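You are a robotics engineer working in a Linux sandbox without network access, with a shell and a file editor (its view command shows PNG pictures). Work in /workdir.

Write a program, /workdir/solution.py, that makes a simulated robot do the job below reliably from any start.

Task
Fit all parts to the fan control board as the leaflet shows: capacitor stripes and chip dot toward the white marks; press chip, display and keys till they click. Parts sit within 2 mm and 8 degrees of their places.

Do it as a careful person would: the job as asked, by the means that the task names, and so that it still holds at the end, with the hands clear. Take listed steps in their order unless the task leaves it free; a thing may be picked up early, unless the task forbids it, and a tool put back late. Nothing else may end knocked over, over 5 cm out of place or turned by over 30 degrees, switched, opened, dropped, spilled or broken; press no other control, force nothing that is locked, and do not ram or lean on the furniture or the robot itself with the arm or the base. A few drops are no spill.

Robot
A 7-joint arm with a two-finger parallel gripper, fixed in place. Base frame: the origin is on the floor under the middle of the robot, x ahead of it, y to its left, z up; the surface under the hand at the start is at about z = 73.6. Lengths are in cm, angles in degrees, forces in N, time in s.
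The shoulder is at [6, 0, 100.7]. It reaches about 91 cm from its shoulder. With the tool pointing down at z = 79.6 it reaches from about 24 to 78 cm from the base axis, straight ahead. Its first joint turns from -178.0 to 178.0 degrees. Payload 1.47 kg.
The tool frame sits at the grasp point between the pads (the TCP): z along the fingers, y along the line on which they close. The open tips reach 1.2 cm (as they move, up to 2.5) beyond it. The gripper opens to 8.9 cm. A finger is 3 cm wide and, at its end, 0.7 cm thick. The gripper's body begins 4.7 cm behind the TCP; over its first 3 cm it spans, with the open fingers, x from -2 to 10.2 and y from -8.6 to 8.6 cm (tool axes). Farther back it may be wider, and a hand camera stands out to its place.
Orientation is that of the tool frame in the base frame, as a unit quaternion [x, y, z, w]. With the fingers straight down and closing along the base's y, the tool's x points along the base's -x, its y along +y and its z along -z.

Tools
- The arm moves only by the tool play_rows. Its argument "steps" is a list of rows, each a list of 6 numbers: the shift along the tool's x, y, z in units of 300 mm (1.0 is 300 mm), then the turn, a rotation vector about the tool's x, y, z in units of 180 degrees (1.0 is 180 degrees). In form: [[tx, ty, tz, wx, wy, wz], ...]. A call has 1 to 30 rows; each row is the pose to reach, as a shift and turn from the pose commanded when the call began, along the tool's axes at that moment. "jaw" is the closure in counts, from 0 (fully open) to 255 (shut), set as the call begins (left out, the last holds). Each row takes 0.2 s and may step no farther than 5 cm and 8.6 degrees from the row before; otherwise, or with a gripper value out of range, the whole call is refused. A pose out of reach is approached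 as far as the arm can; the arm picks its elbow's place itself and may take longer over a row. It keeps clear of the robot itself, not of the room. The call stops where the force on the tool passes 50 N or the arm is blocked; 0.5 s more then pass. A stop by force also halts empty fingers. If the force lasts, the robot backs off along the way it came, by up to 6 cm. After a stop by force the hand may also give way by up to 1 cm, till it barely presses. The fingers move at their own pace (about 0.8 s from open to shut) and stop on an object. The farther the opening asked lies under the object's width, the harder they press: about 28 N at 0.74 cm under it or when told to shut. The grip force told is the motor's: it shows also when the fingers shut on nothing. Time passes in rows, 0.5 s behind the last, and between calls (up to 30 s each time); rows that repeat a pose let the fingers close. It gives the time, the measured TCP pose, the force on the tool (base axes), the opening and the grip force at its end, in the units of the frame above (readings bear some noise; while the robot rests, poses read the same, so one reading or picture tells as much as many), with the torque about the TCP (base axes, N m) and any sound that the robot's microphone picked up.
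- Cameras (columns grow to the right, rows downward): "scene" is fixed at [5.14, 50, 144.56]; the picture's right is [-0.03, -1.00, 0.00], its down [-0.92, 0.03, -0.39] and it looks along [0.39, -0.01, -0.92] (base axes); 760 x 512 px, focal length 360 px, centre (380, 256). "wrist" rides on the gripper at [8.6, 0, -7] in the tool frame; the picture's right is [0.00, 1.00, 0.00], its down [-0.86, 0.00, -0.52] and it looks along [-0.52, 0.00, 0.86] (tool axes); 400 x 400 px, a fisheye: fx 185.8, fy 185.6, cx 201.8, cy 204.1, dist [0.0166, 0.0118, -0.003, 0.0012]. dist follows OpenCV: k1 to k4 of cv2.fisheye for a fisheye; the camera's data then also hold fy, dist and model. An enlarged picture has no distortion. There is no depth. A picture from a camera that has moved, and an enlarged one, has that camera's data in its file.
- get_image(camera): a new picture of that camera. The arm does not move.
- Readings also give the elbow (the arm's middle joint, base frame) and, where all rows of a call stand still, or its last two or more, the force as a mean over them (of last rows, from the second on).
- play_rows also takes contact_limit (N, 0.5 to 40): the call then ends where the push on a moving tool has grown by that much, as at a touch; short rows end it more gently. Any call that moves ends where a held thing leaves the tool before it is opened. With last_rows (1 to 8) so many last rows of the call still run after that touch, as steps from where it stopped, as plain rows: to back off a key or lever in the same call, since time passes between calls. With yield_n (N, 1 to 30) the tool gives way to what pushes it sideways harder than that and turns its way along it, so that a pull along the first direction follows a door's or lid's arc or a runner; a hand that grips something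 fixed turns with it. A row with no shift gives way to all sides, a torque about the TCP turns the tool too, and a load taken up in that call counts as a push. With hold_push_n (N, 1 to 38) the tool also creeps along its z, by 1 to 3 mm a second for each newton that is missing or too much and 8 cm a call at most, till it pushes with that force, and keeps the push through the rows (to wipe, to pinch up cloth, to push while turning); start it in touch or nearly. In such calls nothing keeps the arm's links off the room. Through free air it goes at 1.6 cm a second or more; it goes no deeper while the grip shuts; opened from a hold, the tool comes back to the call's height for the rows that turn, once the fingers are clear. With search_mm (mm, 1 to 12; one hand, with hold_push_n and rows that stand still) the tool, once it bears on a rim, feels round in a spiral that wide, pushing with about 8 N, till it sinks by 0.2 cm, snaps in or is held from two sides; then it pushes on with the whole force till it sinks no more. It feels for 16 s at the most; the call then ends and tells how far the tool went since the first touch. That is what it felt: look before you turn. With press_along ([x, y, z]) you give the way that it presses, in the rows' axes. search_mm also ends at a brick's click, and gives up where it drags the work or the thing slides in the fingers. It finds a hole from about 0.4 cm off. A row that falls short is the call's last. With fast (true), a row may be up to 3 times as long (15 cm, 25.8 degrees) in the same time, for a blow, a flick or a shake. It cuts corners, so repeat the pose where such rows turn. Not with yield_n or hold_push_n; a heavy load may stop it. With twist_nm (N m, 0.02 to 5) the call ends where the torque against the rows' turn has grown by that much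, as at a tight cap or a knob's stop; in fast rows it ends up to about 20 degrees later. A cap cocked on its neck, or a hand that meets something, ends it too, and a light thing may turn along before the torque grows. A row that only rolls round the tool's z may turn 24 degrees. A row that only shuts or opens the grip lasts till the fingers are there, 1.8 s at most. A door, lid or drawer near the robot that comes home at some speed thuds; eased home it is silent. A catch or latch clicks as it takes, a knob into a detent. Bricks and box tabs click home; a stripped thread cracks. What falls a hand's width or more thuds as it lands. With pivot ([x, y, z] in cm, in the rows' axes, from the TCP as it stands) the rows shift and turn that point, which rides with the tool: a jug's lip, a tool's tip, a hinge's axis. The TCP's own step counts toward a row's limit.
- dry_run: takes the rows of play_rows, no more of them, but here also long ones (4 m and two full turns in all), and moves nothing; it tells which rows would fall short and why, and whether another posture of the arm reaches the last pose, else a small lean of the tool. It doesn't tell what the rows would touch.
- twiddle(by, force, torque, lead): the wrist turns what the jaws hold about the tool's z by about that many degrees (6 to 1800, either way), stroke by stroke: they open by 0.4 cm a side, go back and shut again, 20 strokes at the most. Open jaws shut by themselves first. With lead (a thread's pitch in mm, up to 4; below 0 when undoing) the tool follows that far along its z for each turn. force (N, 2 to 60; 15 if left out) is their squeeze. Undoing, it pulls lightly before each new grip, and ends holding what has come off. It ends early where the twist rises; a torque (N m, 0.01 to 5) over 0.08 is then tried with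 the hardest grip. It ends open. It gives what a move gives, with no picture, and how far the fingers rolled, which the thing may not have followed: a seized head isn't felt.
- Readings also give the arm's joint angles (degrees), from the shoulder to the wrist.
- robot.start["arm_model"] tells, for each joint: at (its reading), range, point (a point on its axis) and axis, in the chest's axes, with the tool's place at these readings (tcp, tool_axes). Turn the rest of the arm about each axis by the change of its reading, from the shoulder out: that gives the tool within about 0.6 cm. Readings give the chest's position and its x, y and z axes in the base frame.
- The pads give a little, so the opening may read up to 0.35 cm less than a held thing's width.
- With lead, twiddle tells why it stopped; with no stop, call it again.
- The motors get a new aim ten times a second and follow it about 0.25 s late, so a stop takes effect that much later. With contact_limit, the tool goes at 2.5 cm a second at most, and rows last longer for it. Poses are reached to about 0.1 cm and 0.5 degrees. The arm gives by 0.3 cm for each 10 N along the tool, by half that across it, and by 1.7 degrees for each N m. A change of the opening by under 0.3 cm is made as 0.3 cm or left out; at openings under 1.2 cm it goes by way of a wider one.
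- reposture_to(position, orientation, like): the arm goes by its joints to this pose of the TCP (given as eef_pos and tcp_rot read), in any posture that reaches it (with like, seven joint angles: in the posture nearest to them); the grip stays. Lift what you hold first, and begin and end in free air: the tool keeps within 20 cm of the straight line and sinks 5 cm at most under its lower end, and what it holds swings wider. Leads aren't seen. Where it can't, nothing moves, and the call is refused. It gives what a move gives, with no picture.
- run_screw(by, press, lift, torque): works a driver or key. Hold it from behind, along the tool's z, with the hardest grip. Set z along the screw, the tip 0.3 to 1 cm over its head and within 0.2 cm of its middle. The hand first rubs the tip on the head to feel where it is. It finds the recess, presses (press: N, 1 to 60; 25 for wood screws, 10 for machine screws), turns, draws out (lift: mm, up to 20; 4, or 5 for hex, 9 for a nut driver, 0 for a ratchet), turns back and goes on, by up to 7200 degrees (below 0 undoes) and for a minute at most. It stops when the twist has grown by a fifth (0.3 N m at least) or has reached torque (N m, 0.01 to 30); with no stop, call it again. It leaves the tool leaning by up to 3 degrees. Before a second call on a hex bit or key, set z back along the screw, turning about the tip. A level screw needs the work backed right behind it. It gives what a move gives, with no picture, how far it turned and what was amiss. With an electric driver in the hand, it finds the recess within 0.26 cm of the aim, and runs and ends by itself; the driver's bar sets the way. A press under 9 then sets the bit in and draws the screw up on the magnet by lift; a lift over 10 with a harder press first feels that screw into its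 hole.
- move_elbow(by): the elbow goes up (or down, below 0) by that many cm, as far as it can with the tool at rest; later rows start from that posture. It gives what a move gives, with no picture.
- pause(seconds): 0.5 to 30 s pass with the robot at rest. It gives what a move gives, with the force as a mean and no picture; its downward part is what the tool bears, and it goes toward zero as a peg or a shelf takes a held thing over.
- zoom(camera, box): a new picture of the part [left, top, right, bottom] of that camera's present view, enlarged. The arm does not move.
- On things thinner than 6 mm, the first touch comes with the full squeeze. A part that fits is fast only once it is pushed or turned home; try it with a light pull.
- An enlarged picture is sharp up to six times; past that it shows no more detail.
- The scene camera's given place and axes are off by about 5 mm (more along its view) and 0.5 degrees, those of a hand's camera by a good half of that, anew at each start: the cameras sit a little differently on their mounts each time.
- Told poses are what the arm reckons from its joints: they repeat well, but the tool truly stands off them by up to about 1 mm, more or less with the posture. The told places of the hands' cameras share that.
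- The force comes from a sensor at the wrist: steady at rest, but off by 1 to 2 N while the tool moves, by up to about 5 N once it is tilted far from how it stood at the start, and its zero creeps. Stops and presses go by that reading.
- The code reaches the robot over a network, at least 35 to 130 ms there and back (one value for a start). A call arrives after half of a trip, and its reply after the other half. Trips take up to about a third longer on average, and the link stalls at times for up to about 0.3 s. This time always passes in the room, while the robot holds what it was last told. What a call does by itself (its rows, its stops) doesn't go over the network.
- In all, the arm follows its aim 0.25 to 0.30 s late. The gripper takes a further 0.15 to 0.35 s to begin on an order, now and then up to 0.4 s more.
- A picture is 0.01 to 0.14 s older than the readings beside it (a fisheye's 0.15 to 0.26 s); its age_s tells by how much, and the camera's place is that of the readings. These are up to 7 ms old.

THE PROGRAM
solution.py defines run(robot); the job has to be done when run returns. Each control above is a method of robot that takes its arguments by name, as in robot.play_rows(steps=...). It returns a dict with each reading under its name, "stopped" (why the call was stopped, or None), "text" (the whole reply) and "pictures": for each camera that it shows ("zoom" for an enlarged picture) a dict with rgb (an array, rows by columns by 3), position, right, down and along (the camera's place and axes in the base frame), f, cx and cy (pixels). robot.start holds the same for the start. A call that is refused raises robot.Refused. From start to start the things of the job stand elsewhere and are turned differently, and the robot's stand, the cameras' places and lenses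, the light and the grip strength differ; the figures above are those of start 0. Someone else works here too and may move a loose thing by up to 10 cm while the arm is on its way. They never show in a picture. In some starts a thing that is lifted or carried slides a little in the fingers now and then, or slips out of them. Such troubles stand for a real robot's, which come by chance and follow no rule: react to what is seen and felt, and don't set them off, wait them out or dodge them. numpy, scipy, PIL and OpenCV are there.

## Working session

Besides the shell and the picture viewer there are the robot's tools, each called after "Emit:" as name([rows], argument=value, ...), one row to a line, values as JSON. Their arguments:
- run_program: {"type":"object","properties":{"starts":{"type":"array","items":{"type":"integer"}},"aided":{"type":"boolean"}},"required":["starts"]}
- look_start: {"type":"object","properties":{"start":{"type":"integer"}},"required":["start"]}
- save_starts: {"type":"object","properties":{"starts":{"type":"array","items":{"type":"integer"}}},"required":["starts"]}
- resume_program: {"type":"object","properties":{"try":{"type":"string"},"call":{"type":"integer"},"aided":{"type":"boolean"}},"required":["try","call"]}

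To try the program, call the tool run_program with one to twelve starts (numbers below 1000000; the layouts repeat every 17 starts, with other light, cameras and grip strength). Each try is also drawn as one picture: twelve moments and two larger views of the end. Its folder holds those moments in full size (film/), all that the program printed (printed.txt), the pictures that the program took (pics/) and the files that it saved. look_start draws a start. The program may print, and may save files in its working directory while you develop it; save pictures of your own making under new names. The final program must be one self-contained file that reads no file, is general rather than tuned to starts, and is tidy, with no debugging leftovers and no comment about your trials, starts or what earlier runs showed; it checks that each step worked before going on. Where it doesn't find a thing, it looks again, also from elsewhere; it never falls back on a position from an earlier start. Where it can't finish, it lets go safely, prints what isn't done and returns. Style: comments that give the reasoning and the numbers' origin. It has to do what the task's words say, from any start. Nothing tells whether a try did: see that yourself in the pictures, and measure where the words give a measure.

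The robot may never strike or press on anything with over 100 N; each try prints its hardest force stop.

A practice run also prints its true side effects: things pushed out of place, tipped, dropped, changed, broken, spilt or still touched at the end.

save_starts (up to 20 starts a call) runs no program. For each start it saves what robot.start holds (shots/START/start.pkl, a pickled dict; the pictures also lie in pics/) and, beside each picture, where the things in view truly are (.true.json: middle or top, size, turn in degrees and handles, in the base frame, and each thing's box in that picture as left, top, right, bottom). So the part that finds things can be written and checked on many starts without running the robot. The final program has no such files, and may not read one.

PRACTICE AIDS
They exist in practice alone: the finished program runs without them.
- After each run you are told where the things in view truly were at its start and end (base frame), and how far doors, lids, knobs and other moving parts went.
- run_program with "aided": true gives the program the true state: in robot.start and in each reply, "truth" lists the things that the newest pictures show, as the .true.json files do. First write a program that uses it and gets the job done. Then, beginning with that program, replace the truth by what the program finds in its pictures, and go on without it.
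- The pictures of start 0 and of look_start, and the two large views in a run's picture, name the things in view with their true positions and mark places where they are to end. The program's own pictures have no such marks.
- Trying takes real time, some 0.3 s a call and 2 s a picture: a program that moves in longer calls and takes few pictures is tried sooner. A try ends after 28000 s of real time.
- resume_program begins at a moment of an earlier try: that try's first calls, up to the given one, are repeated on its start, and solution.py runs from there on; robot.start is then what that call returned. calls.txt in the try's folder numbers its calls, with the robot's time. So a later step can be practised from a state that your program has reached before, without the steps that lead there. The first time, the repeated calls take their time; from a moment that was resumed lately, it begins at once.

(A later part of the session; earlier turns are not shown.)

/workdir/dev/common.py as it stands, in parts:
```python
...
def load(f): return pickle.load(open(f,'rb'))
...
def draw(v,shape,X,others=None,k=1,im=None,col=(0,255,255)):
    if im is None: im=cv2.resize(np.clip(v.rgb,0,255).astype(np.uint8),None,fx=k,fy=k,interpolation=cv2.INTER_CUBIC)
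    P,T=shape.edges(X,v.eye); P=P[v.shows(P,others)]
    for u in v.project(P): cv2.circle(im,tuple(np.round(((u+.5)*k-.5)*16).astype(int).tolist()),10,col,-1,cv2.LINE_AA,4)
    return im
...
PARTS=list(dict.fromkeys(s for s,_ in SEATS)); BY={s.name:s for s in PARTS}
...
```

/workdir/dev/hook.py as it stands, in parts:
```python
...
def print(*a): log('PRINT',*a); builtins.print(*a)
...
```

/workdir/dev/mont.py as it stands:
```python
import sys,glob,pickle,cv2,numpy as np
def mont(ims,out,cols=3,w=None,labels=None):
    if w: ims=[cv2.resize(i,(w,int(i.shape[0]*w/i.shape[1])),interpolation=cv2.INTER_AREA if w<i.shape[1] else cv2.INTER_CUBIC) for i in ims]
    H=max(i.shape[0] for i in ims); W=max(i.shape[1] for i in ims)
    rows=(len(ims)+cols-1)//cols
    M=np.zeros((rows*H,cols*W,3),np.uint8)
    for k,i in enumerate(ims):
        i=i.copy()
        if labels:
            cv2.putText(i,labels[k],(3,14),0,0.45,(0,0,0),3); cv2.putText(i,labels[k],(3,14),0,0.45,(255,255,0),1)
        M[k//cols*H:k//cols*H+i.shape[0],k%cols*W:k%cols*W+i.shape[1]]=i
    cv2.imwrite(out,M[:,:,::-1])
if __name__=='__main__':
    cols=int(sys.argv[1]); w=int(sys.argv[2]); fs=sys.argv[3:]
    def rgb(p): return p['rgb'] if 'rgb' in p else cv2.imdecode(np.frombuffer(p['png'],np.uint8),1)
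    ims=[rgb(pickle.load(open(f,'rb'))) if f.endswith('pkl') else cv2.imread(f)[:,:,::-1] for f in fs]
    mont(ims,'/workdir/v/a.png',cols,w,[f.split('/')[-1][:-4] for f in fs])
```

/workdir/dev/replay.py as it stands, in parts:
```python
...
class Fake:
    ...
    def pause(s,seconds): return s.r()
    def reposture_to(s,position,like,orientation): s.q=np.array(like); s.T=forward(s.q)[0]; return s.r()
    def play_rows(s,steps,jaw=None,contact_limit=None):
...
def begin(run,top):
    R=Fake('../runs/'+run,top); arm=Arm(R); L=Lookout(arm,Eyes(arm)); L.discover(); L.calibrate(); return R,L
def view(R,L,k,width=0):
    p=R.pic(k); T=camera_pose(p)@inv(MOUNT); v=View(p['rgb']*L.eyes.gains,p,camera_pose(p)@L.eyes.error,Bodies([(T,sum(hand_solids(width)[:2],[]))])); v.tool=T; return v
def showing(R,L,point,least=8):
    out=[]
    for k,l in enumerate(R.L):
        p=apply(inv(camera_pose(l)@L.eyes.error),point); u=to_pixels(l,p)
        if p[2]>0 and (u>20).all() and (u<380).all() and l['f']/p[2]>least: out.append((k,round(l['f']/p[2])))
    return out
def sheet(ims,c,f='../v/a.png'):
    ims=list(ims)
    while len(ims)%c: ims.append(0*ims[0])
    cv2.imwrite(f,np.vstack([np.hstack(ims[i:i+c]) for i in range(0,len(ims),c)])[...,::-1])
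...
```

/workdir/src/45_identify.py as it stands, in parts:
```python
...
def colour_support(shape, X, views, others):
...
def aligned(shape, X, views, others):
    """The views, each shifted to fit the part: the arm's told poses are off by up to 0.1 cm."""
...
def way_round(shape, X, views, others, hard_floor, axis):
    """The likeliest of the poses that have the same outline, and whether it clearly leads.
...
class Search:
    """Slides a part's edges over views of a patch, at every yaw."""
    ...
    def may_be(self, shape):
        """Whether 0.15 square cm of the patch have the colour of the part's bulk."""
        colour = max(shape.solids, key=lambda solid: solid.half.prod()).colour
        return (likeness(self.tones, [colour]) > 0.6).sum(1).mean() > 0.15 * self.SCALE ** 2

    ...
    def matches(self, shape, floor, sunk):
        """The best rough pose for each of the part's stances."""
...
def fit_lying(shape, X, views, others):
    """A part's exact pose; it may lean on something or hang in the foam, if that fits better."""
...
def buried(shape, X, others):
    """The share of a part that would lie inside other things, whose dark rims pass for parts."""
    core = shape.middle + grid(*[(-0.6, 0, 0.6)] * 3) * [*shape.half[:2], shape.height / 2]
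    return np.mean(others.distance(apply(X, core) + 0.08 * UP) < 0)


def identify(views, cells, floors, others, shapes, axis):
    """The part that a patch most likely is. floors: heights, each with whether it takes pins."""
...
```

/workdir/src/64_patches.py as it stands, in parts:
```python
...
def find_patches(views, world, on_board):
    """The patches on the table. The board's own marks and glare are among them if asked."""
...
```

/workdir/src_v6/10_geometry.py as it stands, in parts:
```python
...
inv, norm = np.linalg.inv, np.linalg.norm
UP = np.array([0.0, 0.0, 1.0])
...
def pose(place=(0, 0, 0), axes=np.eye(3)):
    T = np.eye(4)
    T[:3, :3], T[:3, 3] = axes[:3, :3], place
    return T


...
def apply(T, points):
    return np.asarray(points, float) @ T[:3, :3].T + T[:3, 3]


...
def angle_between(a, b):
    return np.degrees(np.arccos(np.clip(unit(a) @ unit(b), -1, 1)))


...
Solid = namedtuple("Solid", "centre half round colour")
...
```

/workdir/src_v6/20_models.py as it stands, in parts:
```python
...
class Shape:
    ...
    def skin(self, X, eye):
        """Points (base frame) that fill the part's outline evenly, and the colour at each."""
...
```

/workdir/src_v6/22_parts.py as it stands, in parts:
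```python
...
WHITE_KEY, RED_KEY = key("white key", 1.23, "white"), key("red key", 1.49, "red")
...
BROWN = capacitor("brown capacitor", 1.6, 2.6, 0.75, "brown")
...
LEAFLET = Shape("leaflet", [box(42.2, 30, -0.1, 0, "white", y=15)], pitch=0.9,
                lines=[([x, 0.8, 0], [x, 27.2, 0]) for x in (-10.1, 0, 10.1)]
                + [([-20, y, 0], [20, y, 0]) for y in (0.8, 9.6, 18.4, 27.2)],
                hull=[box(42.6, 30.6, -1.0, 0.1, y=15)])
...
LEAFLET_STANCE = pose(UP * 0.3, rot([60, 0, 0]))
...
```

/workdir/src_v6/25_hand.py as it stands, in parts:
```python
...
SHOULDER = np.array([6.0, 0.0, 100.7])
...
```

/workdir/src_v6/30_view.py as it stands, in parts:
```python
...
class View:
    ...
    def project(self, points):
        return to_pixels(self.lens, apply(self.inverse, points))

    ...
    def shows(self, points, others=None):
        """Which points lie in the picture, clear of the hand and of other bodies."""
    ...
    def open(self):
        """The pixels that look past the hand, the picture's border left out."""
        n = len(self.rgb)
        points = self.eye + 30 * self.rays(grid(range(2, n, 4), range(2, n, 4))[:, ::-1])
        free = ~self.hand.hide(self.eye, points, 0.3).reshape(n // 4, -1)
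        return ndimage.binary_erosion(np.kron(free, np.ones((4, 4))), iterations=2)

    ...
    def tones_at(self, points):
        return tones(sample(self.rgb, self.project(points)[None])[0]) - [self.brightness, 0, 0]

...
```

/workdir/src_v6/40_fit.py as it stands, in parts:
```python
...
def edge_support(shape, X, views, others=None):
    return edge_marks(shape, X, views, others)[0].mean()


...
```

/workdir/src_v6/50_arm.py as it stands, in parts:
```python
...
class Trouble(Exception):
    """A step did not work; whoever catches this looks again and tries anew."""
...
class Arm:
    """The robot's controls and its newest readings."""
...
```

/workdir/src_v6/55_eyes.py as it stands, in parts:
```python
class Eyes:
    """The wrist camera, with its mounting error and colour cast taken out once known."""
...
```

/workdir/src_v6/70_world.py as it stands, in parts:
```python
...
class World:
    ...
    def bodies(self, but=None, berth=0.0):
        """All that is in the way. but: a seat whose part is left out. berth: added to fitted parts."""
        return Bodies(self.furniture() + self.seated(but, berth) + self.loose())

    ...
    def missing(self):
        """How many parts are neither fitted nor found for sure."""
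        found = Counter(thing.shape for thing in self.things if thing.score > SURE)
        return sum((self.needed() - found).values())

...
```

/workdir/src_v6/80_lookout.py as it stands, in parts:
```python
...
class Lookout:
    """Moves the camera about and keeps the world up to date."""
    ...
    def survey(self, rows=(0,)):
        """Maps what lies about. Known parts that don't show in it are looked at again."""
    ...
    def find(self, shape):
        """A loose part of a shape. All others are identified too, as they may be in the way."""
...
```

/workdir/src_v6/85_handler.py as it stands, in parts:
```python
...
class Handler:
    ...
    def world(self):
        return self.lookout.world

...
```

View /workdir/v/a.png

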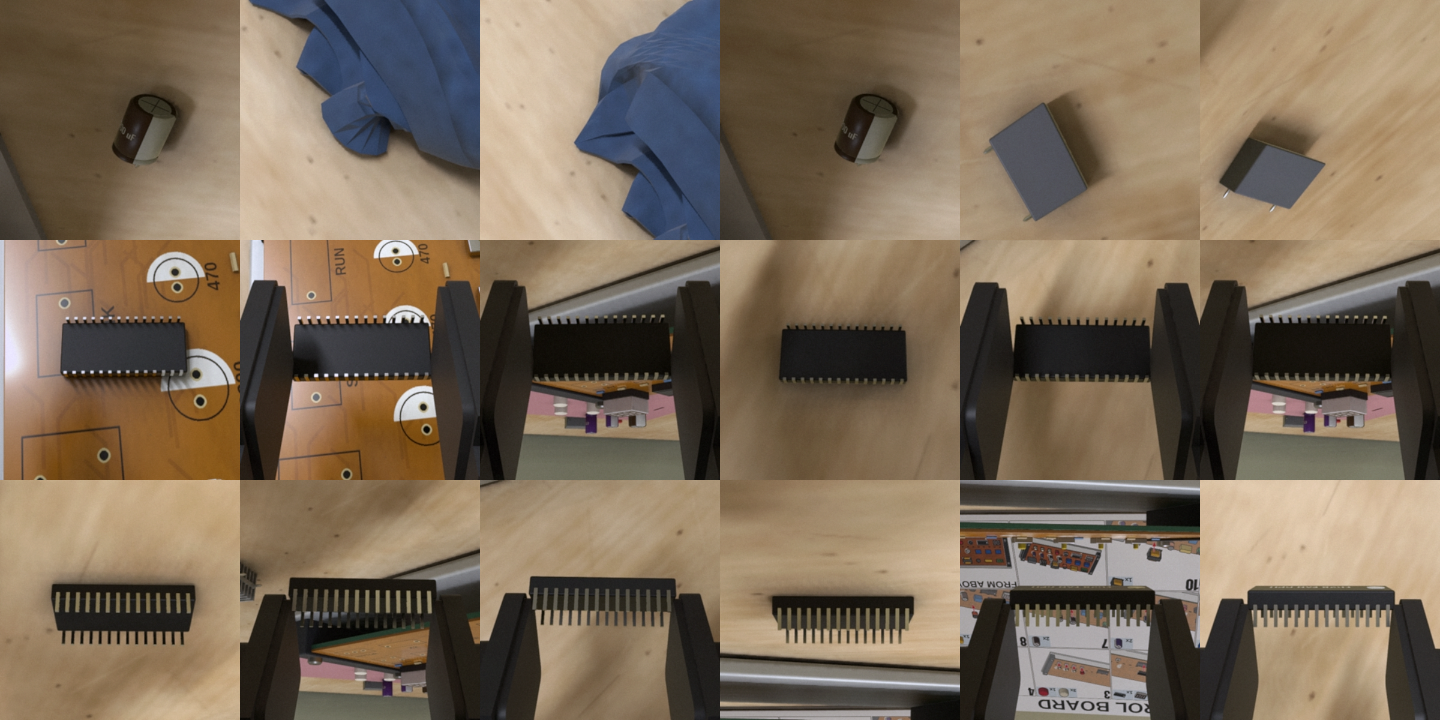

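```bash
cd /workdir/dev && cat ../src/60_furniture.py ../src/25_hand.py | sed -n 1,260p; python3 - <<'E'
from common import *
e,g,pads,board,leaflet,table,cl=load('c106.pk')
print(table, apply(inv(table),np.array([74.3,4.7,75])), apply(inv(table),SHOULDER))
for f in glob.glob('../shots/4/pics/*scene*.true.json'):
    d=json.load(open(f)); d=d if isinstance(d,list) else d.get('things',d)
    for t in d:
        if 'brown' in t['name'] or 'chip' in t['name'] or 'displ' in t['name']: print(t)
E
```

```text
# ---------------------------------------------------------------------------
# Finding the pads, the board and the leaflet in wide views (about 2 pixels per cm)
# ---------------------------------------------------------------------------

PAD_SPACING = 52


def pink(rgb):
    return tones(rgb) @ np.float32([-0.5, 3, 4])


def orange(rgb):
    return tones(rgb) @ np.float32([0, 2, -1.5])


def printed(rgb):
    """Dark print on a pale ground."""
    paper = tones(cv2.morphologyEx(rgb, cv2.MORPH_CLOSE, np.ones((7, 7))))
    return paper @ np.float32([1, -2, 2]) + np.minimum(8 * (paper - tones(rgb))[..., 0], 2.5)


def plain(rgb):
    """Bright and even, as neither the floor nor the shade beside the table is."""
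    return 2 * tones(cv2.morphologyEx(rgb, cv2.MORPH_OPEN, np.ones((9, 9))))[..., 0]


def level_poses(frame, places, yaws):
    """Every pairing of places (x, y) and yaws in a frame."""
    T = np.tile(np.eye(4), (len(places), len(yaws), 1, 1))
    T[..., :3, :3], T[..., :2, 3] = turns(2, yaws), places[:, None]
    return frame @ T.reshape(-1, 4, 4)


def outline_scores(views, trait, shape, poses, gap):
    """For each pose: how much more of a trait lies just inside the shape's top than around it."""
    face, out = shape.solids[0], ring(np.repeat([0, 90, 180, 270], 4))
    along = np.cross(UP, out) * np.tile(spaced(1, 0.5), 4)[:, None]
    rim = face.centre + (UP + out + along) * face.half
    points = np.vstack([rim - gap * out, rim + gap * out])
    images = [np.where(view.open, blur(trait(view.rgb), gap), np.float32("nan")) for view in views]
    scores = []
    for some in np.array_split(poses, len(poses) // 9000 + 1):
        placed = points @ some[:, :3, :3].transpose(0, 2, 1) + some[:, None, :3, 3]
        total = count = 0
        for view, image in zip(views, images):
            inside, outside = np.split(sample(image, np.clip(view.project(placed), -9, 9999)), 2, 1)
            total = total + np.nan_to_num(np.tanh(inside - outside))
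            count = count + np.isfinite(inside - outside)
        sides = (total / np.maximum(count, 1)).reshape(-1, 4, 4).mean(2)
        scores.append(0.7 * sides.mean(1) + 0.3 * sides.min(1))
    return np.concatenate(scores)


def find_outline(views, trait, shape, poses, stance=np.eye(4)):
    """A big flat thing's pose and score: the likeliest rough poses are fitted to the edges."""
    scores = outline_scores(views, trait, shape, poses @ stance, 2.0)
    steps, found = np.arange(-2, 2.1, 0.5), []
    for _ in range(5):
        rough = poses[scores.argmax()]
        scores[norm((poses - rough)[:, :2] * [15, 0, 0, 1], axis=(1, 2)) < 3.5] = -1
        near = level_poses(rough, grid(steps, steps), np.arange(-4.5, 5, 1.5)) @ stance
        X = near[outline_scores(views, trait, shape, near, 1.0).argmax()]
        X = refine(shape, X, views, [2, 2, 0.5, 0.01, 0.01, 5], reach=shape.pitch * 1.2)
        found.append((X, outline_scores(views, trait, shape, X[None], 1.5)[0]
                      * edge_support(shape, X, views)))
    return max(found, key=lambda entry: entry[1])


def find_board(views, bench):
    """The board's pose, but for a half turn."""
    steps = np.arange(-16, 17, 2.0)
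    board, score = find_outline(views, orange, BOARD, level_poses(
        raised(bench, BOARD_HEIGHT), grid(steps, steps), np.arange(0, 180, 6)))
    if score < 0.1:
        raise Trouble("the board is not in sight")
    return board


def find_pad(views, near):
    steps = np.arange(-12, 13, 2.0)
    pad, score = find_outline(views, pink, PAD, level_poses(
        near, grid(steps, steps), np.arange(-36, 37, 6)))
    if score < 0.12:
        raise Trouble("a foam pad is not in sight")
    return pad


def find_leaflet(views, bench):
    leaflet, score = find_outline(views, printed, LEAFLET, level_poses(
        bench, grid(np.arange(-15, 16, 3), np.arange(11, 32, 2)), np.arange(-24, 25, 4)), LEAFLET_STANCE)
    if score < 0.06:
        raise Trouble("the leaflet is not in sight")
    return leaflet


def same_way(X, known):
    """A pose, given a half turn if that makes it point as the known one does."""
    return X @ spin(180 * (X[:3, 0] @ known[:3, 0] < 0))


def find_furniture(views, height):
    """Poses of the two pads, the board between them, the leaflet behind it and the table."""
    benches = np.concatenate([
        level_poses(pose([*SHOULDER[:2], height]) @ spin(azimuth),
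                    grid(np.arange(22, 72, 2.5), [0]), np.arange(-130, -49, 5))
        for azimuth in np.arange(-70, 111, 3)])
    sides = [pose([side * PAD_SPACING / 2, 0, 0]) for side in (-1, 1)]
    scores = [outline_scores(views, pink, PAD, benches @ side, 2.0) for side in sides]
    bench = benches[(sum(scores) + np.minimum(*scores)).argmax()]
    pads = [find_pad(views, bench @ side) for side in sides]
    bench = bench_frame(pads)
    table, _ = find_outline(views, plain, TABLE, level_poses(
        bench, grid(np.arange(-24, 25, 2), np.arange(4, 25, 2)), np.arange(-8, 9, 2)))
    return pads, find_board(views, bench), find_leaflet(views, bench), table


def bench_frame(pads):
    """On the table midway between the pads, x along the table to the right."""
    left, right = (X[:3, 3] for X in pads)
    return pose((left + right) / 2) @ spin(heading(right - left))


# ---------------------------------------------------------------------------
# The robot's own body
# ---------------------------------------------------------------------------

# From the robot's arm model, with all joints at zero.
SHOULDER = np.array([6.0, 0.0, 100.7])
UPPER_ARM, FOREARM, WRIST = np.array([[5.25, 0, 29.3], [-7.75, 0, 34.25], [-7.6, 0, 24.65]])
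LOWEST, HIGHEST = np.array([[-175, -116, -175, -3, -175, -95, -175],
                            [175, 118, 175, 181, 175, 178, 175]])
# The robot's column, and the scene camera's mast behind it, which the elbow cannot pass.
MAST = np.array([-9.0, 19.0])
STAND = pose(), [drum(14, 55, 109, None, *SHOULDER[:2]), drum(8, 55, 150, None, *MAST)]
# The wrist camera in the tool frame, as its pictures tell it.
MOUNT = pose([8.61, -0.02, -7.02], rot([0, -31.13, 0]) @ rot(UP * 90))
FULL_WIDTH = 8.87
FINGER_WIDTH, FINGER_END = 3.0, 0.7
PAD_SETBACK = 0.1  # the rubber ends this far short of the tip


def tip_reach(width):
    """How far the tips stand past the TCP; measured by touching the table."""
    return np.interp(width, [0, 1.2, 2.4, 3.4, 4.4, FULL_WIDTH], [2.44, 2.52, 2.54, 2.5, 2.41, 1.2])


def hand_solids(width):
    """Finger ends, the rest of the gripper and the camera; measured in side views."""
    tip = tip_reach(width)
    knuckle = np.interp(width, [0, 3, FULL_WIDTH], [5.8, 6.4, 8.6]) - width / 2

    def both(thickness, low, high, length=FINGER_WIDTH):
        return [box(length, thickness, low, high, y=s * (width + thickness) / 2) for s in (-1, 1)]

    ends = both(FINGER_END, tip - 1.7, tip) + both(1.15, tip - 3.6, tip - 1.7)
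    gripper = (both(2.4, tip - 5.2, tip - 3.6) + both(3.6, tip - 7, tip - 5.2)
               + both(knuckle, -9, tip - 7, 3.6)
               + [box(4, 9.6, -8, -4.7), box(7.4, 9.6, -15, -8), box(3, 3.3, -12.7, -8.7, x=-4)])
    camera = [box(2.6, 2.6, -9.4, -6.4, x=9.1), box(6, 1.6, -14, -8.6, x=6.5)]
    return ends, gripper, camera


@lru_cache(maxsize=None)
def hand_points(width):
    """Points over the finger ends and over all else, finely enough to catch a part's corner."""
    ends, gripper, camera = hand_solids(width)
    return (np.vstack([surface(s, p) for s, p in zip(ends, (0.35, 0.35, 0.6, 0.6))]),
            np.vstack([surface(s, 1.5) for s in gripper + camera]))


def forward(joints):
    """The tool's pose, and centres and radii of balls that enclose the arm's links."""
    q = joints
    upper = turns(2, q[0]) @ turns(1, q[1]) @ turns(2, q[2])
    fore = upper @ turns(1, q[3])
    last = fore @ turns(2, q[4]) @ turns(1, q[5])
    elbow = SHOULDER + upper @ UPPER_ARM
    wrist = elbow + fore @ FOREARM
    tool = pose(wrist + last @ WRIST, last @ turns(2, q[6] + 180))
    balls = np.vstack([elbow, wrist - np.outer([0, 7, 14, 21, 28], fore[:, 2]),
                       apply(tool, np.outer([-17, -21, -25], UP))])
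    return tool, balls, np.array([7, 6.5, 5.5, 5.5, 5.5, 5.5, 5.5, 4.8, 4.8])


def postures(tool, rolls):
    """The arm's postures for a tool pose, two for each angle of the last joint, and their strain.

    The last joint's angle places the wrist, its distance from the shoulder gives the
    elbow's angle, and the other joints follow in closed form.
    """
    def pitch(v):
        return np.degrees(np.arctan2(v[..., 0], v[..., 2]))

    q7 = np.repeat(rolls, 2)
    last = tool[:3, :3] @ turns(2, -q7 - 180)
    back = (SHOULDER - tool[:3, 3]) @ last + WRIST
    a, b = norm(UPPER_ARM), norm(FOREARM)
    bend = np.degrees(np.arccos(np.clip(((back ** 2).sum(1) - a * a - b * b) / (2 * a * b), -1, 1)))
    q4 = bend + pitch(UPPER_ARM) - pitch(FOREARM)
    plain = -FOREARM - UPPER_ARM @ turns(1, q4)
    sine = -back[:, 1] / plain[:, 0]
    q5 = np.degrees(np.arcsin(np.clip(sine, -1, 1)))
    q5[1::2] = 180 - q5[1::2]
    plain[:, 0] *= np.cos(np.radians(q5))
    q6 = pitch(plain) - pitch(back)
    upper = last @ turns(1, -q6) @ turns(2, -q5) @ turns(1, -q4)
    sign = -np.sign(upper[:, 2, 0])
    q = wrap(np.c_[heading(upper[:, :, 2].T * sign), sign * angle_between(upper[:, :, 2], UP),
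                   heading([-upper[:, 2, 0] * sign, upper[:, 2, 1] * sign]), q4, q5, q6, q7])
    room = np.minimum(q - LOWEST, HIGHEST - q).min(1)
    spare = norm((SHOULDER + upper @ UPPER_ARM)[:, :2] - MAST, axis=1) - 13
    # Least strain: the elbow straight above and off the mast, the wrist not flipped, no joint
    # near its stop.
    strain = (2 * np.abs(upper[:, 2, 1]) + np.abs(q[:, 2]) / 200 + (q[:, 4] / 170) ** 4
              + np.exp(-room / 8) + np.exp(-bend / 12) + 0.5 * np.exp(-spare))
    able = (np.abs(sine) < 1) & (bend > 12) & (room > 3) & (spare > 0) & (upper[:, 2, 2] > -0.2)
    return q, np.where(able & (np.abs(upper[:, 2, 1]) < 0.6), strain, np.inf)


def best_posture(tool, fine=False, like=None):
    """like: a posture from which the arm has to get there in a straight move."""
    q, strain = postures(tool, np.arange(-171.0, 172, 2))
    if like is not None:
        strain[np.abs(q - like).max(1) > 35] = np.inf
    if fine:
        q, strain = postures(tool, q[strain.argmin(), 6] + np.linspace(-2, 2, 81))
    return q[strain.argmin()], strain.min()


def body_gap(bodies, tool, width, joints):
    """The least distance of the gripper (less its finger ends), camera and arm from the bodies."""
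    _, balls, radii = forward(joints)
    return min(bodies.distance(apply(tool, hand_points(round(width, 1))[1])).min(),
               (bodies.distance(balls, 10.0) - radii).min() + 0.5)


def finger_gap(bodies, tool, width):
    return bodies.distance(apply(tool, hand_points(round(width, 1))[0])).min()
[[-0.092  0.996 -0.    61.863]
 [-0.996 -0.092  0.    36.703]
 [ 0.     0.     1.    74.82 ]
 [ 0.     0.     0.     1.   ]] [30.718 15.338  0.178] [ 41.704 -52.237  25.878]
{'name': 'tall brown capacitor', 'centre': [73.8, 4.0, 74.9], 'size': [1.6, 1.6, 3.1], 'yaw': -124.0, 'tilt': 90, 'foot_top_z': [73.8, 76.0], 'box': [390, 153, 396, 162]}
{'name': 'tall brown capacitor', 'centre': [46.7, 8.5, 76.6], 'size': [1.6, 1.6, 3.1], 'yaw': 85.0, 'tilt': 0, 'foot_top_z': [75.0, 78.1], 'box': [442, 202, 449, 213]}
{'name': 'long chip', 'centre': [44.9, 50.6, 75.6], 'size': [3.7, 1.6, 0.9], 'yaw': -95.0, 'tilt': 0, 'foot_top_z': [75.1, 76.0], 'box': [311, 294, 329, 308]}
```

View /workdir/runs/037_start106/pics/000_scene.png

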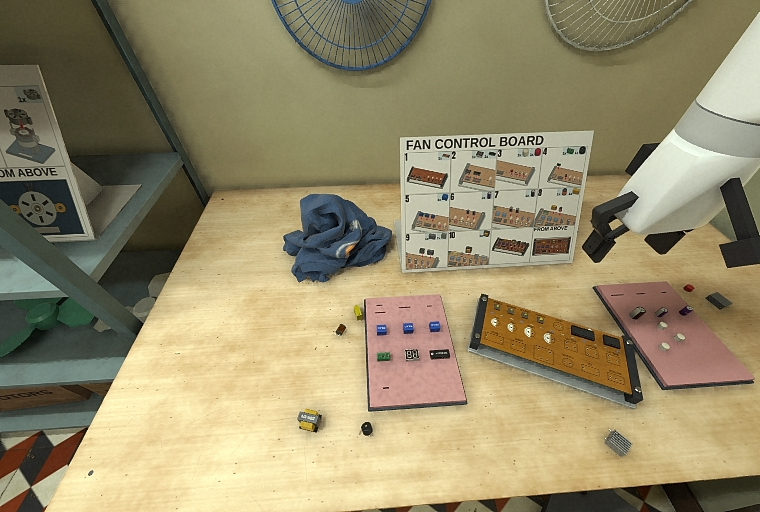

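```bash
cd /workdir/dev && ls -d ../runs/*_start{4,21,38,55,72} 2>/dev/null; for d in $(ls -d ../runs/03*_start{4,21,38,55,72} 2>/dev/null); do echo $d; grep -h "id.*\[7[345]\.[0-9 ]* [2-6]\." $d/log.txt | head -3; tail -2 $d/printed.txt | cut -c1-150; done; cat > a12.py <<'E'
from replay import *
import common
R=Fake('../runs/037_start106',0); arm=Arm(R); L=Lookout(arm,Eyes(arm))
L.eyes.error,L.eyes.gains,pads,board,leaflet,table,cl=load('c106.pk'); w=L.world=World(pads,board,leaflet,table); w.clutter=[Solid(*c) for c in cl]
t=table[2,3]; pt=np.array([73.8,4,t+.8]); print(apply(inv(leaflet@inv(LEAFLET_STANCE)),pt))
ims=[]
vs=[view(R,L,k,8.87) for k in range(19,49)]
for p in find_patches(vs,w,False):
    if norm(p.centre-pt)<6: print(p.centre,p.strength,len(p.cells),p.radius)
for k in [136,137,138,139]+[k for k,s in showing(R,L,pt,5) if 18<k<49]:
    v=view(R,L,k,8.87); im=draw(v,LEAFLET,leaflet); cv2.circle(im,tuple(v.project(pt).astype(int).tolist()),25,(255,0,0),1); ims.append(cv2.resize(im,(330,330))); print(k,v.eye,v.shows(pt[None],w.bodies()),angle_between(v.eye-pt,UP))
sheet(ims,4)
E
python3 a12.py
```

```text
../runs/012_start4
../runs/013_start4
../runs/014_start21
../runs/021_start4
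[27.542 11.429  0.798]
[73.995  3.809 75.62 ] 1.989948034286499 159 1.947731637595031
[78.601  2.357 75.62 ] 0.6089847087860107 44 1.3264293016829865
136 [79.835  4.177 91.217] [False] 21.161049035188576
137 [73.891  3.914 96.647] [ True] 0.34224924974680926
138 [61.355 10.205 91.186] [ True] 41.77581289036013
139 [81.6   -7.856 91.268] [ True] 42.20694529912275
35 [ 45.466  29.221 112.795] [ True] 45.57822597100774
41 [ 43.662   9.31  112.834] [ True] 39.431051687214804
43 [ 41.826 -10.561 112.815] [ True] 43.367556450059396
```

View /workdir/v/a.png

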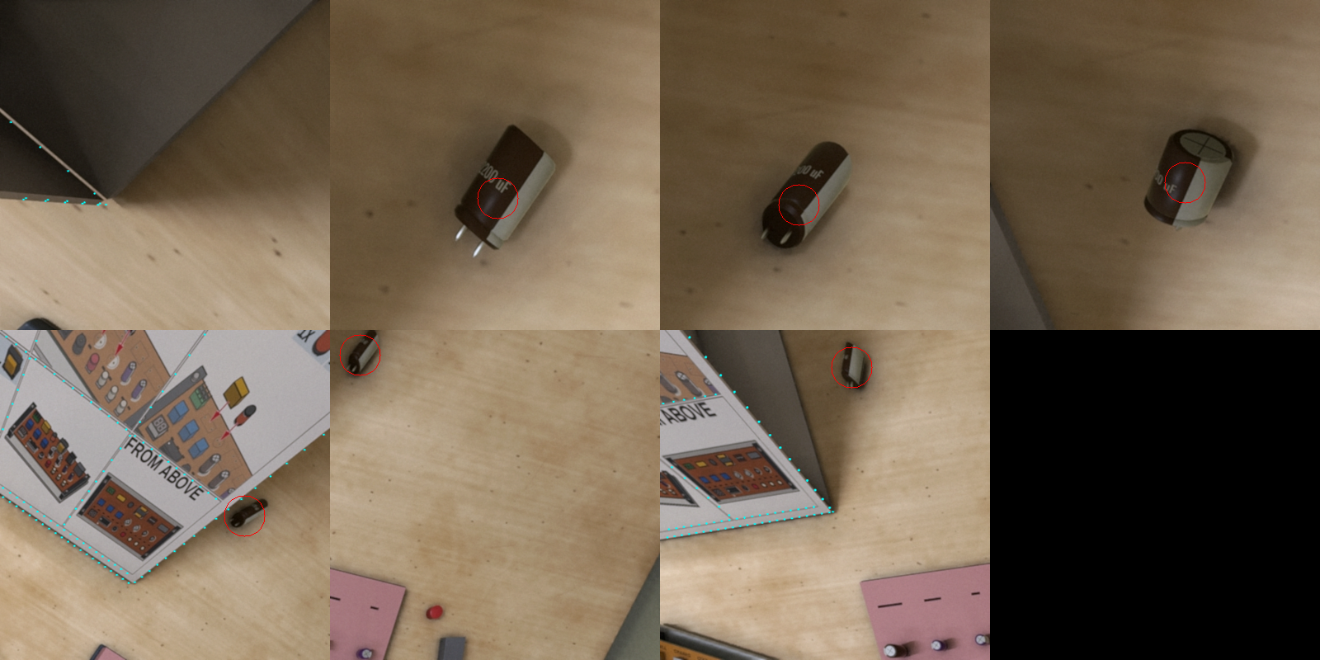

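```bash
cd /workdir/dev && cat > a5.py <<'E'
from replay import *
import common
def one(run):
    R=Fake('../runs/'+run,0); P=np.array([l['position'] for l in R.L]); k=next(k for k in range(10,99) if np.ptp(P[k:k+6],axis=0).max()<.05)
    R,L=begin(run,P[k,2]-38+3.2); L.survey(); out=[run]
    _id=common.identify
    def ident(views,cells,floors,others,*a):
        m=_id(views,cells,floors,others,*a)
        if m.score>.25 and R.miss<3:
            av=aligned(m.shape,m.pose,views,others)
            if m.score<.56: out.append(f"{[v.lens['n'] for v in views]} {cells.mean(0).round(1)} {m.score:.2f} {m.shape.name} {m.way_is_clear} t{angle_between(m.pose[:3,2],UP):.0f} e{edge_support(m.shape,m.pose,av,others):.2f} c{colour_support(m.shape,m.pose,av,others):.2f}")
        return m
    common.identify=ident
    def stop(): raise Trouble('x')
    L.rediscover=stop
    try: L.find(RED_KEY)
    except Trouble: out.append(f'MISSING {L.world.missing()}')
    common.identify=_id
    return '\n  '.join(out)
with Pool(2) as p:
    for s in p.imap(one,sys.argv[1:]): print(s,flush=True)
E
time timeout 570 python3 a5.py 037_start{106,103,101,102,104,105,107,108,109,110,111,112}
```

```text
037_start106
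  [66, 67, 68] [46.7  7.9 76.2] 0.55 brown capacitor True t0 e0.62 c0.77
  [111, 112, 217] [81.8 54.2 74.8] 0.27 display False t90 e0.36 c0.55
  [120, 118, 119] [37.1 74.7 74.8] 0.47 transformer True t0 e0.60 c0.61
  [120, 118, 119, 120, 121, 122] [37.1 74.7 74.8] 0.51 transformer True t0 e0.63 c0.65
  MISSING 1
037_start103
037_start101
037_start102
  [49, 52, 55] [56.5 21.3 74.9] 0.51 purple capacitor True t0 e0.57 c0.81
  [123, 124, 125] [ 8.  74.5 73.5] 0.54 transformer True t0 e0.67 c0.65
037_start104
037_start105
  [86, 87, 88] [65.1 14.4 73.5] 0.53 chip True t81 e0.64 c0.67
037_start107
  [134, 135, 136] [-2.  61.4 74.4] 0.52 transformer True t0 e0.64 c0.65
037_start108
  [71, 73, 76] [ 46.1 -19.8  73.4] 0.37 display False t91 e0.44 c0.70
037_start109
  [78, 80, 82] [59.1 20.8 75.6] 0.51 brown capacitor True t0 e0.61 c0.70
  [103, 104, 105] [14.8 44.3 74.2] 0.54 transformer True t0 e0.62 c0.76
037_start110
  [136, 137, 138] [27.3 79.9 74.3] 0.55 transformer True t0 e0.65 c0.72
  MISSING 1
037_start111
  [78, 79, 80] [ 31.  -37.6  73.5] 0.47 brown capacitor False t90 e0.53 c0.80
  MISSING 1
037_start112
  [99, 100, 101] [ 8.7 52.2 74. ] 0.55 transformer True t0 e0.66 c0.69
real	7m3.376s
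user	12m42.040s
sys	0m11.831s
```

```bash
cd /workdir/dev && cat > a12.py <<'E'
from replay import *
import common
R=Fake('../runs/037_start106',0); arm=Arm(R); L=Lookout(arm,Eyes(arm))
L.eyes.error,L.eyes.gains,pads,board,leaflet,table,cl=load('c106.pk'); w=L.world=World(pads,board,leaflet,table); w.clutter=[Solid(*c) for c in cl]
t=table[2,3]; pt=np.array([73.8,4,t+.8])
vs=[view(R,L,k,8.87) for k in range(19,49)]
P=min(find_patches(vs,w,False),key=lambda p:norm(p.centre-pt))
vs=[view(R,L,k,8.87) for k in (137,138,139)]
S=Search(vs,P.cells); print([s.name for s in PARTS if S.may_be(s)])
m=identify(vs,P.cells,[(t,False)],w.bodies(),PARTS,UP); print(m.score,m.shape and m.shape.name,m.pose)
for m in S.matches(BROWN,t,False):
    X=fit_lying(BROWN,m.pose,vs,w.bodies())
    print(m.score,apply(X,BROWN.middle),X[:3,2],buried(BROWN,m.pose,w.bodies()),buried(BROWN,X,w.bodies()),edge_support(BROWN,X,vs,w.bodies()),colour_support(BROWN,X,vs,w.bodies()))
    for v in vs: p,c=BROWN.skin(X,v.eye); print('   ',np.percentile(v.tones_at(p[c=='brown']),[25,50],0).ravel())
print(w.clutter)
E
python3 a12.py
```

```text
['display', 'white key', 'brown capacitor', 'yellow capacitor', 'cooler', 'transformer']
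0.43383605709218254 display [[-0.83   0.     0.558 73.432]
 [ 0.558  0.     0.83   2.891]
 [-0.     1.    -0.    75.32 ]
 [ 0.     0.     0.     1.   ]]
0.57483286 [73.976  3.859 75.731] [-0.822  0.566  0.063] 0.0 0.0 0.4437899237948833 0.16964510200193558
    [-1.173  0.033 -0.425 -0.188  0.073 -0.148]
    [-1.125  0.041 -0.408 -0.926  0.167 -0.249]
    [-0.662  0.035 -0.316 -0.363  0.06  -0.228]
0.3531884 [73.465  3.819 76.169] [-0.  0. -1.] 0.0 0.0 0.2059069877447221 0.28036664718932613
    [-0.813  0.04  -0.267 -0.042  0.132 -0.176]
    [-1.043  0.074 -0.385 -0.843  0.174 -0.288]
    [-0.139  0.047 -0.289  0.062  0.141 -0.204]
[Solid(centre=array([-34.75,  16.25,   1.25]), half=array([12.011, 12.011,  1.25 ]), round=True, colour=None), Solid(centre=array([-36.75,  17.75,   1.25]), half=array([10.808, 10.808,  1.25 ]), round=True, colour=None), Solid(centre=array([-38.75,  19.75,   1.25]), half=array([9.624, 9.624, 1.25 ]), round=True, colour=None), Solid(centre=array([-40.25,  22.75,   1.25]), half=array([8.017, 8.017, 1.25 ]), round=True, colour=None), Solid(centre=array([-41.25,  24.25,   1.25]), half=array([7.301, 7.301, 1.25 ]), round=True, colour=None), Solid(centre=array([-42.75,  25.75,   1.25]), half=array([6.542, 6.542, 1.25 ]), round=True, colour=None), Solid(centre=array([-32.75,  15.75,   1.25]), half=array([11.189, 11.189,  1.25 ]), round=True, colour=None), Solid(centre=array([-44.75,  27.25,   1.25]), half=array([5.815, 5.815, 1.25 ]), round=True, colour=None), Solid(centre=array([-36.25,  13.75,   1.25]), half=array([10.208, 10.208,  1.25 ]), round=True, colour=None), Solid(centre=array([-46.25,  28.25,   1.25]), half=array([4.972, 4.972, 1.25 ]), round=True, colour=None), Solid(centre=array([-30.75,  14.75,   1.25]), half=array([9.987, 9.987, 1.25 ]),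 round=True, colour=None), Solid(centre=array([-48.25,  29.25,   1.25]), half=array([3.854, 3.854, 1.25 ]), round=True, colour=None), Solid(centre=array([-50.25,  30.25,   1.25]), half=array([2.736, 2.736, 1.25 ]), round=True, colour=None), Solid(centre=array([-31.25,  22.75,   1.25]), half=array([5.885, 5.885, 1.25 ]), round=True, colour=None), Solid(centre=array([-37.25,  10.25,   1.25]), half=array([7.659, 7.659, 1.25 ]), round=True, colour=None), Solid(centre=array([-28.25,  13.25,   1.25]), half=array([8.017, 8.017, 1.25 ]), round=True, colour=None), Solid(centre=array([-51.75,  31.25,   1.25]), half=array([2.303, 2.303, 1.25 ]), round=True, colour=None), Solid(centre=array([-32.25,  30.25,   1.25]), half=array([1.618, 1.618, 1.25 ]), round=True, colour=None), Solid(centre=array([-31.25,  27.25,   1.25]), half=array([2.562, 2.562, 1.25 ]), round=True, colour=None), Solid(centre=array([-52.75,  32.75,   1.25]), half=array([1.914, 1.914, 1.25 ]), round=True, colour=None), Solid(centre=array([-47.25,  18.75,   1.25]), half=array([2.303, 2.303, 1.25 ]), round=True, colour=None), Solid(centre=array([-24.25,  10.25,   1.25]), half=array([4.036, 4.036, 1.25 ]), round=True, colour=None), Solid(centre=array([-34.75,  16.25,   2.75]), half=array([10.511, 10.511,  2.75 ]), round=True, colour=None), Solid(centre=array([-36.75,  17.75,   2.75]), half=array([9.308, 9.308, 2.75 ]), round=True, colour=None), Solid(centre=array([-38.75,  19.75,   2.75]), half=array([8.124, 8.124, 2.75 ]), round=True, colour=None), Solid(centre=array([-40.25,  22.75,   2.75]), half=array([6.517, 6.517, 2.75 ]), round=True, colour=None), Solid(centre=array([-41.75,  24.75,   2.75]), half=array([5.5 , 5.5 , 2.75]), round=True, colour=None), Solid(centre=array([-33.25,  15.75,   2.75]), half=array([9.794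, 9.794, 2.75 ]), round=True, colour=None), Solid(centre=array([-43.25,  26.25,   2.75]), half=array([4.831, 4.831, 2.75 ]), round=True, colour=None), Solid(centre=array([-31.25,  15.25,   2.75]), half=array([8.899, 8.899, 2.75 ]), round=True, colour=None), Solid(centre=array([-36.25,  13.75,   2.75]), half=array([8.708, 8.708, 2.75 ]), round=True, colour=None), Solid(centre=array([-44.75,  27.25,   2.75]), half=array([4.315, 4.315, 2.75 ]), round=True, colour=None), Solid(centre=array([-28.75,  13.75,   2.75]), half=array([7.016, 7.016, 2.75 ]), round=True, colour=None), Solid(centre=array([-47.25,  28.75,   2.75]), half=array([2.905, 2.905, 2.75 ]), round=True, colour=None), Solid(centre=array([-37.25,  10.25,   2.75]), half=array([6.159, 6.159, 2.75 ]), round=True, colour=None), Solid(centre=array([-48.75,  29.75,   2.75]), half=array([2.  , 2.  , 2.75]), round=True, colour=None), Solid(centre=array([-31.25,  22.75,   2.75]), half=array([4.385, 4.385, 2.75 ]), round=True, colour=None), Solid(centre=array([-42.75,  18.25,   2.75]), half=array([4.831, 4.831, 2.75 ]), round=True, colour=None), Solid(centre=array([-25.75,  11.75,   2.75]), half=array([4.385, 4.385, 2.75 ]), round=True, colour=None), Solid(centre=array([-34.75,  16.25,   4.25]), half=array([8.511, 8.511, 4.25 ]), round=True, colour=None), Solid(centre=array([-36.25,  17.25,   4.25]), half=array([7.689, 7.689, 4.25 ]), round=True, colour=None), Solid(centre=array([-37.75,  18.25,   4.25]), half=array([7.124, 7.124, 4.25 ]), round=True, colour=None), Solid(centre=array([-39.25,  20.75,   4.25]), half=array([5.515, 5.515, 4.25 ]), round=True, colour=None), Solid(centre=array([-32.25,  15.25,   4.25]), half=array([7.112, 7.112, 4.25 ]), round=True, colour=None), Solid(centre=array([-40.25,  23.25,   4.25]), half=array([4.433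, 4.433, 4.25 ]), round=True, colour=None), Solid(centre=array([-36.25,  13.75,   4.25]), half=array([6.708, 6.708, 4.25 ]), round=True, colour=None), Solid(centre=array([-41.75,  25.25,   4.25]), half=array([3.325, 3.325, 4.25 ]), round=True, colour=None), Solid(centre=array([-29.75,  14.25,   4.25]), half=array([5.732, 5.732, 4.25 ]), round=True, colour=None), Solid(centre=array([-43.25,  26.25,   4.25]), half=array([2.831, 2.831, 4.25 ]), round=True, colour=None), Solid(centre=array([-37.25,  10.25,   4.25]), half=array([4.159, 4.159, 4.25 ]), round=True, colour=None), Solid(centre=array([-44.25,  27.25,   4.25]), half=array([2.385, 2.385, 4.25 ]), round=True, colour=None), Solid(centre=array([-27.25,  12.25,   4.25]), half=array([3.5 , 3.5 , 4.25]), round=True, colour=None)]
```

```bash
cd /workdir/dev && sed -n 55,149p ../src/20_models.py; sed -i '/^for m in S.matches/,$d' a12.py && cat >> a12.py <<'E'
o=w.bodies()
rough=[m for s in PARTS if S.may_be(s) for m in S.matches(s,t,False)]
for m in sorted(rough,key=lambda m:-m.score)[:9]: print(m.shape.name,round(m.score,2),round(colour_support(m.shape,m.pose,vs,o),2))
m=next(S.matches(BROWN,t,False)); X=fit_lying(BROWN,m.pose,vs,o); X,sure=way_round(BROWN,X,aligned(BROWN,X,vs,o),o,t,UP); X=fit_lying(BROWN,X,vs,o); av=aligned(BROWN,X,vs,o)
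print(sure,X,edge_support(BROWN,X,av,o),colour_support(BROWN,X,av,o))
for v in av:
    p,c=BROWN.skin(X,v.eye); print('   ',np.median(v.tones_at(p[c=='brown']),0),np.median(v.tones_at(p[c!='brown']),0),(c=='brown').mean())
E
python3 a12.py
```

```text
        for x, radius in discs:
            out = ring(spaced(180, np.degrees(pitch / radius)))
            edges.append((out * radius + [x, 0, self.height], np.cross(UP, out)))
        self.points, self.tangents = (np.vstack(e) for e in zip(*edges))

    def shell(self, pitch):
        return np.vstack([surface(solid, pitch) for solid in self.hull])

    def misfit(self, A, B):
        """The angle between two poses, leaving out turns that don't matter for this part."""
        if not self.period:
            return angle_between(A[:3, 2], B[:3, 2])
        return min(norm(rotvec(inv(A) @ B @ spin(roll))) for roll in range(0, 360, self.period))

    def line(self, a, b, pitch=None):
        a, b = np.array(a, float), np.array(b, float)
        steps = spaced(norm(b - a) / 2, pitch or self.pitch)[:, None]
        return (a + b) / 2 + steps * unit(b - a), np.ones_like(steps) * unit(b - a)

    def real_edges(self, solid):
        """Points and tangents on a solid's edges, save those buried or flush in its like."""
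        rows = []
        if solid.round:
            out = ring(spaced(180, np.degrees(self.pitch / solid.half[0])))
            rows = [((n + side * UP) * solid.half, n, side * UP) for n in out for side in (-1, 1)]
        else:
            for k, s, t in product(range(3), (-1, 1), (-1, 1)):
                along, n, m = np.roll(np.eye(3), -k, 0) * [[1], [s], [t]]
                rows += [((n + m) * solid.half + along * d, n, m)
                         for d in spaced(solid.half[k], self.pitch)]
        points, n, m = (np.array(column) for column in zip(*rows))
        points = points + solid.centre
        colours = np.array([str(s.colour) for s in self.solids])
        around = []
        for s, t in ((1, 1), (1, -1), (-1, 1)):
            d = self.bodies.distances(points + 0.01 * (s * n + t * m))
            around.append(np.where(d.min(0) < 0, colours[d.argmin(0)], ""))
        filled = (np.array(around) != "").sum(0)
        flush = (filled == 1) & (np.array(around) == str(solid.colour)).any(0)
        keep = (filled < 3) & ~flush
        points -= BEVEL * (n + m) * (filled == 0)[:, None]
        return points[keep], np.cross(n, m)[keep]

    def limbs(self, solid, eye, pitch=None, short=0.0):
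        """The two lines along which a drum's side turns away from the eye."""
        toward = (eye - solid.centre)[:2]
        off = np.degrees(np.arccos(min(1.0, solid.half[0] / (norm(toward) + 1e-9))))
        sides = solid.centre + ring(heading(toward) + np.array([-off, off])) * solid.half[0]
        return [self.line(p - UP * (solid.half[2] - short), p + UP * solid.half[2], pitch)
                for p in sides]

    def edges(self, X, eye):
        """Points and tangents (base frame) of the edges that the part shows at pose X."""
        eye = apply(inv(X), eye)
        edges = [(self.points, self.tangents)]
        edges += [e for pin in self.pins for e in self.limbs(pin, eye, 0.07, short=0.15)]
        edges += [e for s in self.solids if s.round for e in self.limbs(s, eye)]
        for p in ring(np.array([-1, 1]) * self.stripe) * self.half[0] if self.stripe else ():
            if angle_between(p, (eye - p) * [1, 1, 0]) < 70:
                edges.append(self.line(p + 0.3 * UP, p + (self.height - 0.1) * UP))
        points, tangents = (np.vstack(e) for e in zip(*edges))
        seen = ~self.bodies.hide(eye, points, -BEVEL - 0.008)
        return apply(X, points[seen]), tangents[seen] @ X[:3, :3].T

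    def skin(self, X, eye):
        """Points (base frame) that fill the part's outline evenly, and the colour at each."""
        eye = apply(inv(X), eye)
        steps = spaced(self.radius, self.radius / 9)
        ends = self.middle + grid(steps, steps, [0]) @ rot(swing(UP, eye - self.middle)).T
        entries = self.bodies.entries(eye, ends, -0.04)
        hit = np.isfinite(entries.min(0))
        points = eye + (ends - eye)[hit] * entries.min(0)[hit, None]
        colours = np.array([s.colour for s in self.solids], object)[entries.argmin(0)[hit]]
        if self.stripe:
            lid = (norm(points[:, :2], axis=1) < 0.73 * self.half[0]) & (points[:, 2] > 1)
            colours[lid | (np.abs(heading(points.T)) < self.stripe) & (points[:, 2] > 0.1)] = "silver"
        return apply(X, points), colours

    @cached_property
    def rests(self):
        """Poses in which the part stays on a level floor, each with the tilt that upsets it."""
        corners = []
        for s in self.hull:
            flat = ring(spaced(180, 15)) if s.round else grid((-1, 1), (-1, 1), [0])
            corners += [s.centre + (flat * (s.half[0] > PIN_RADIUS) + side * UP) * s.half
                        for side in (-1, 1)]
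        corners = np.vstack(corners) - self.middle
        found = []
        for face in np.unique(ConvexHull(corners).equations.round(4), axis=0):
            R = rot(swing(face[:3] + [0, 1e-6, 0], -UP))
            foot = corners[np.abs(corners @ face[:3] + face[3]) < 0.002] @ R[:2].T
            upset = heading([-face[3], -ConvexHull(foot).equations[:, 2].max()])
            if upset > 6:
                found.append((pose(-UP * face[3] - R @ self.middle, R), upset))
        return found
['display', 'white key', 'brown capacitor', 'yellow capacitor', 'cooler', 'transformer']
0.43383605709218254 display [[-0.83   0.     0.558 73.432]
 [ 0.558  0.     0.83   2.891]
 [-0.     1.    -0.    75.32 ]
 [ 0.     0.     0.     1.   ]]
brown capacitor 0.57 0.11
display 0.51 0.26
white key 0.5 0.11
display 0.49 0.46
display 0.48 0.4
white key 0.43 0.07
white key 0.43 0.07
yellow capacitor 0.42 0.29
display 0.4 0.13
True [[-0.469 -0.33   0.819 72.916]
 [-0.729 -0.379 -0.57   4.609]
 [ 0.499 -0.865 -0.063 75.807]
 [ 0.     0.     0.     1.   ]] 0.6610625243884679 0.5131699298723909
    [-0.983  0.266 -0.377] [ 0.229  0.032 -0.107] 0.7375
    [-1.078  0.246 -0.399] [ 0.149  0.025 -0.112] 0.7901234567901234
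    [-0.817  0.206 -0.289] [ 0.094  0.046 -0.158] 0.5238095238095238
```

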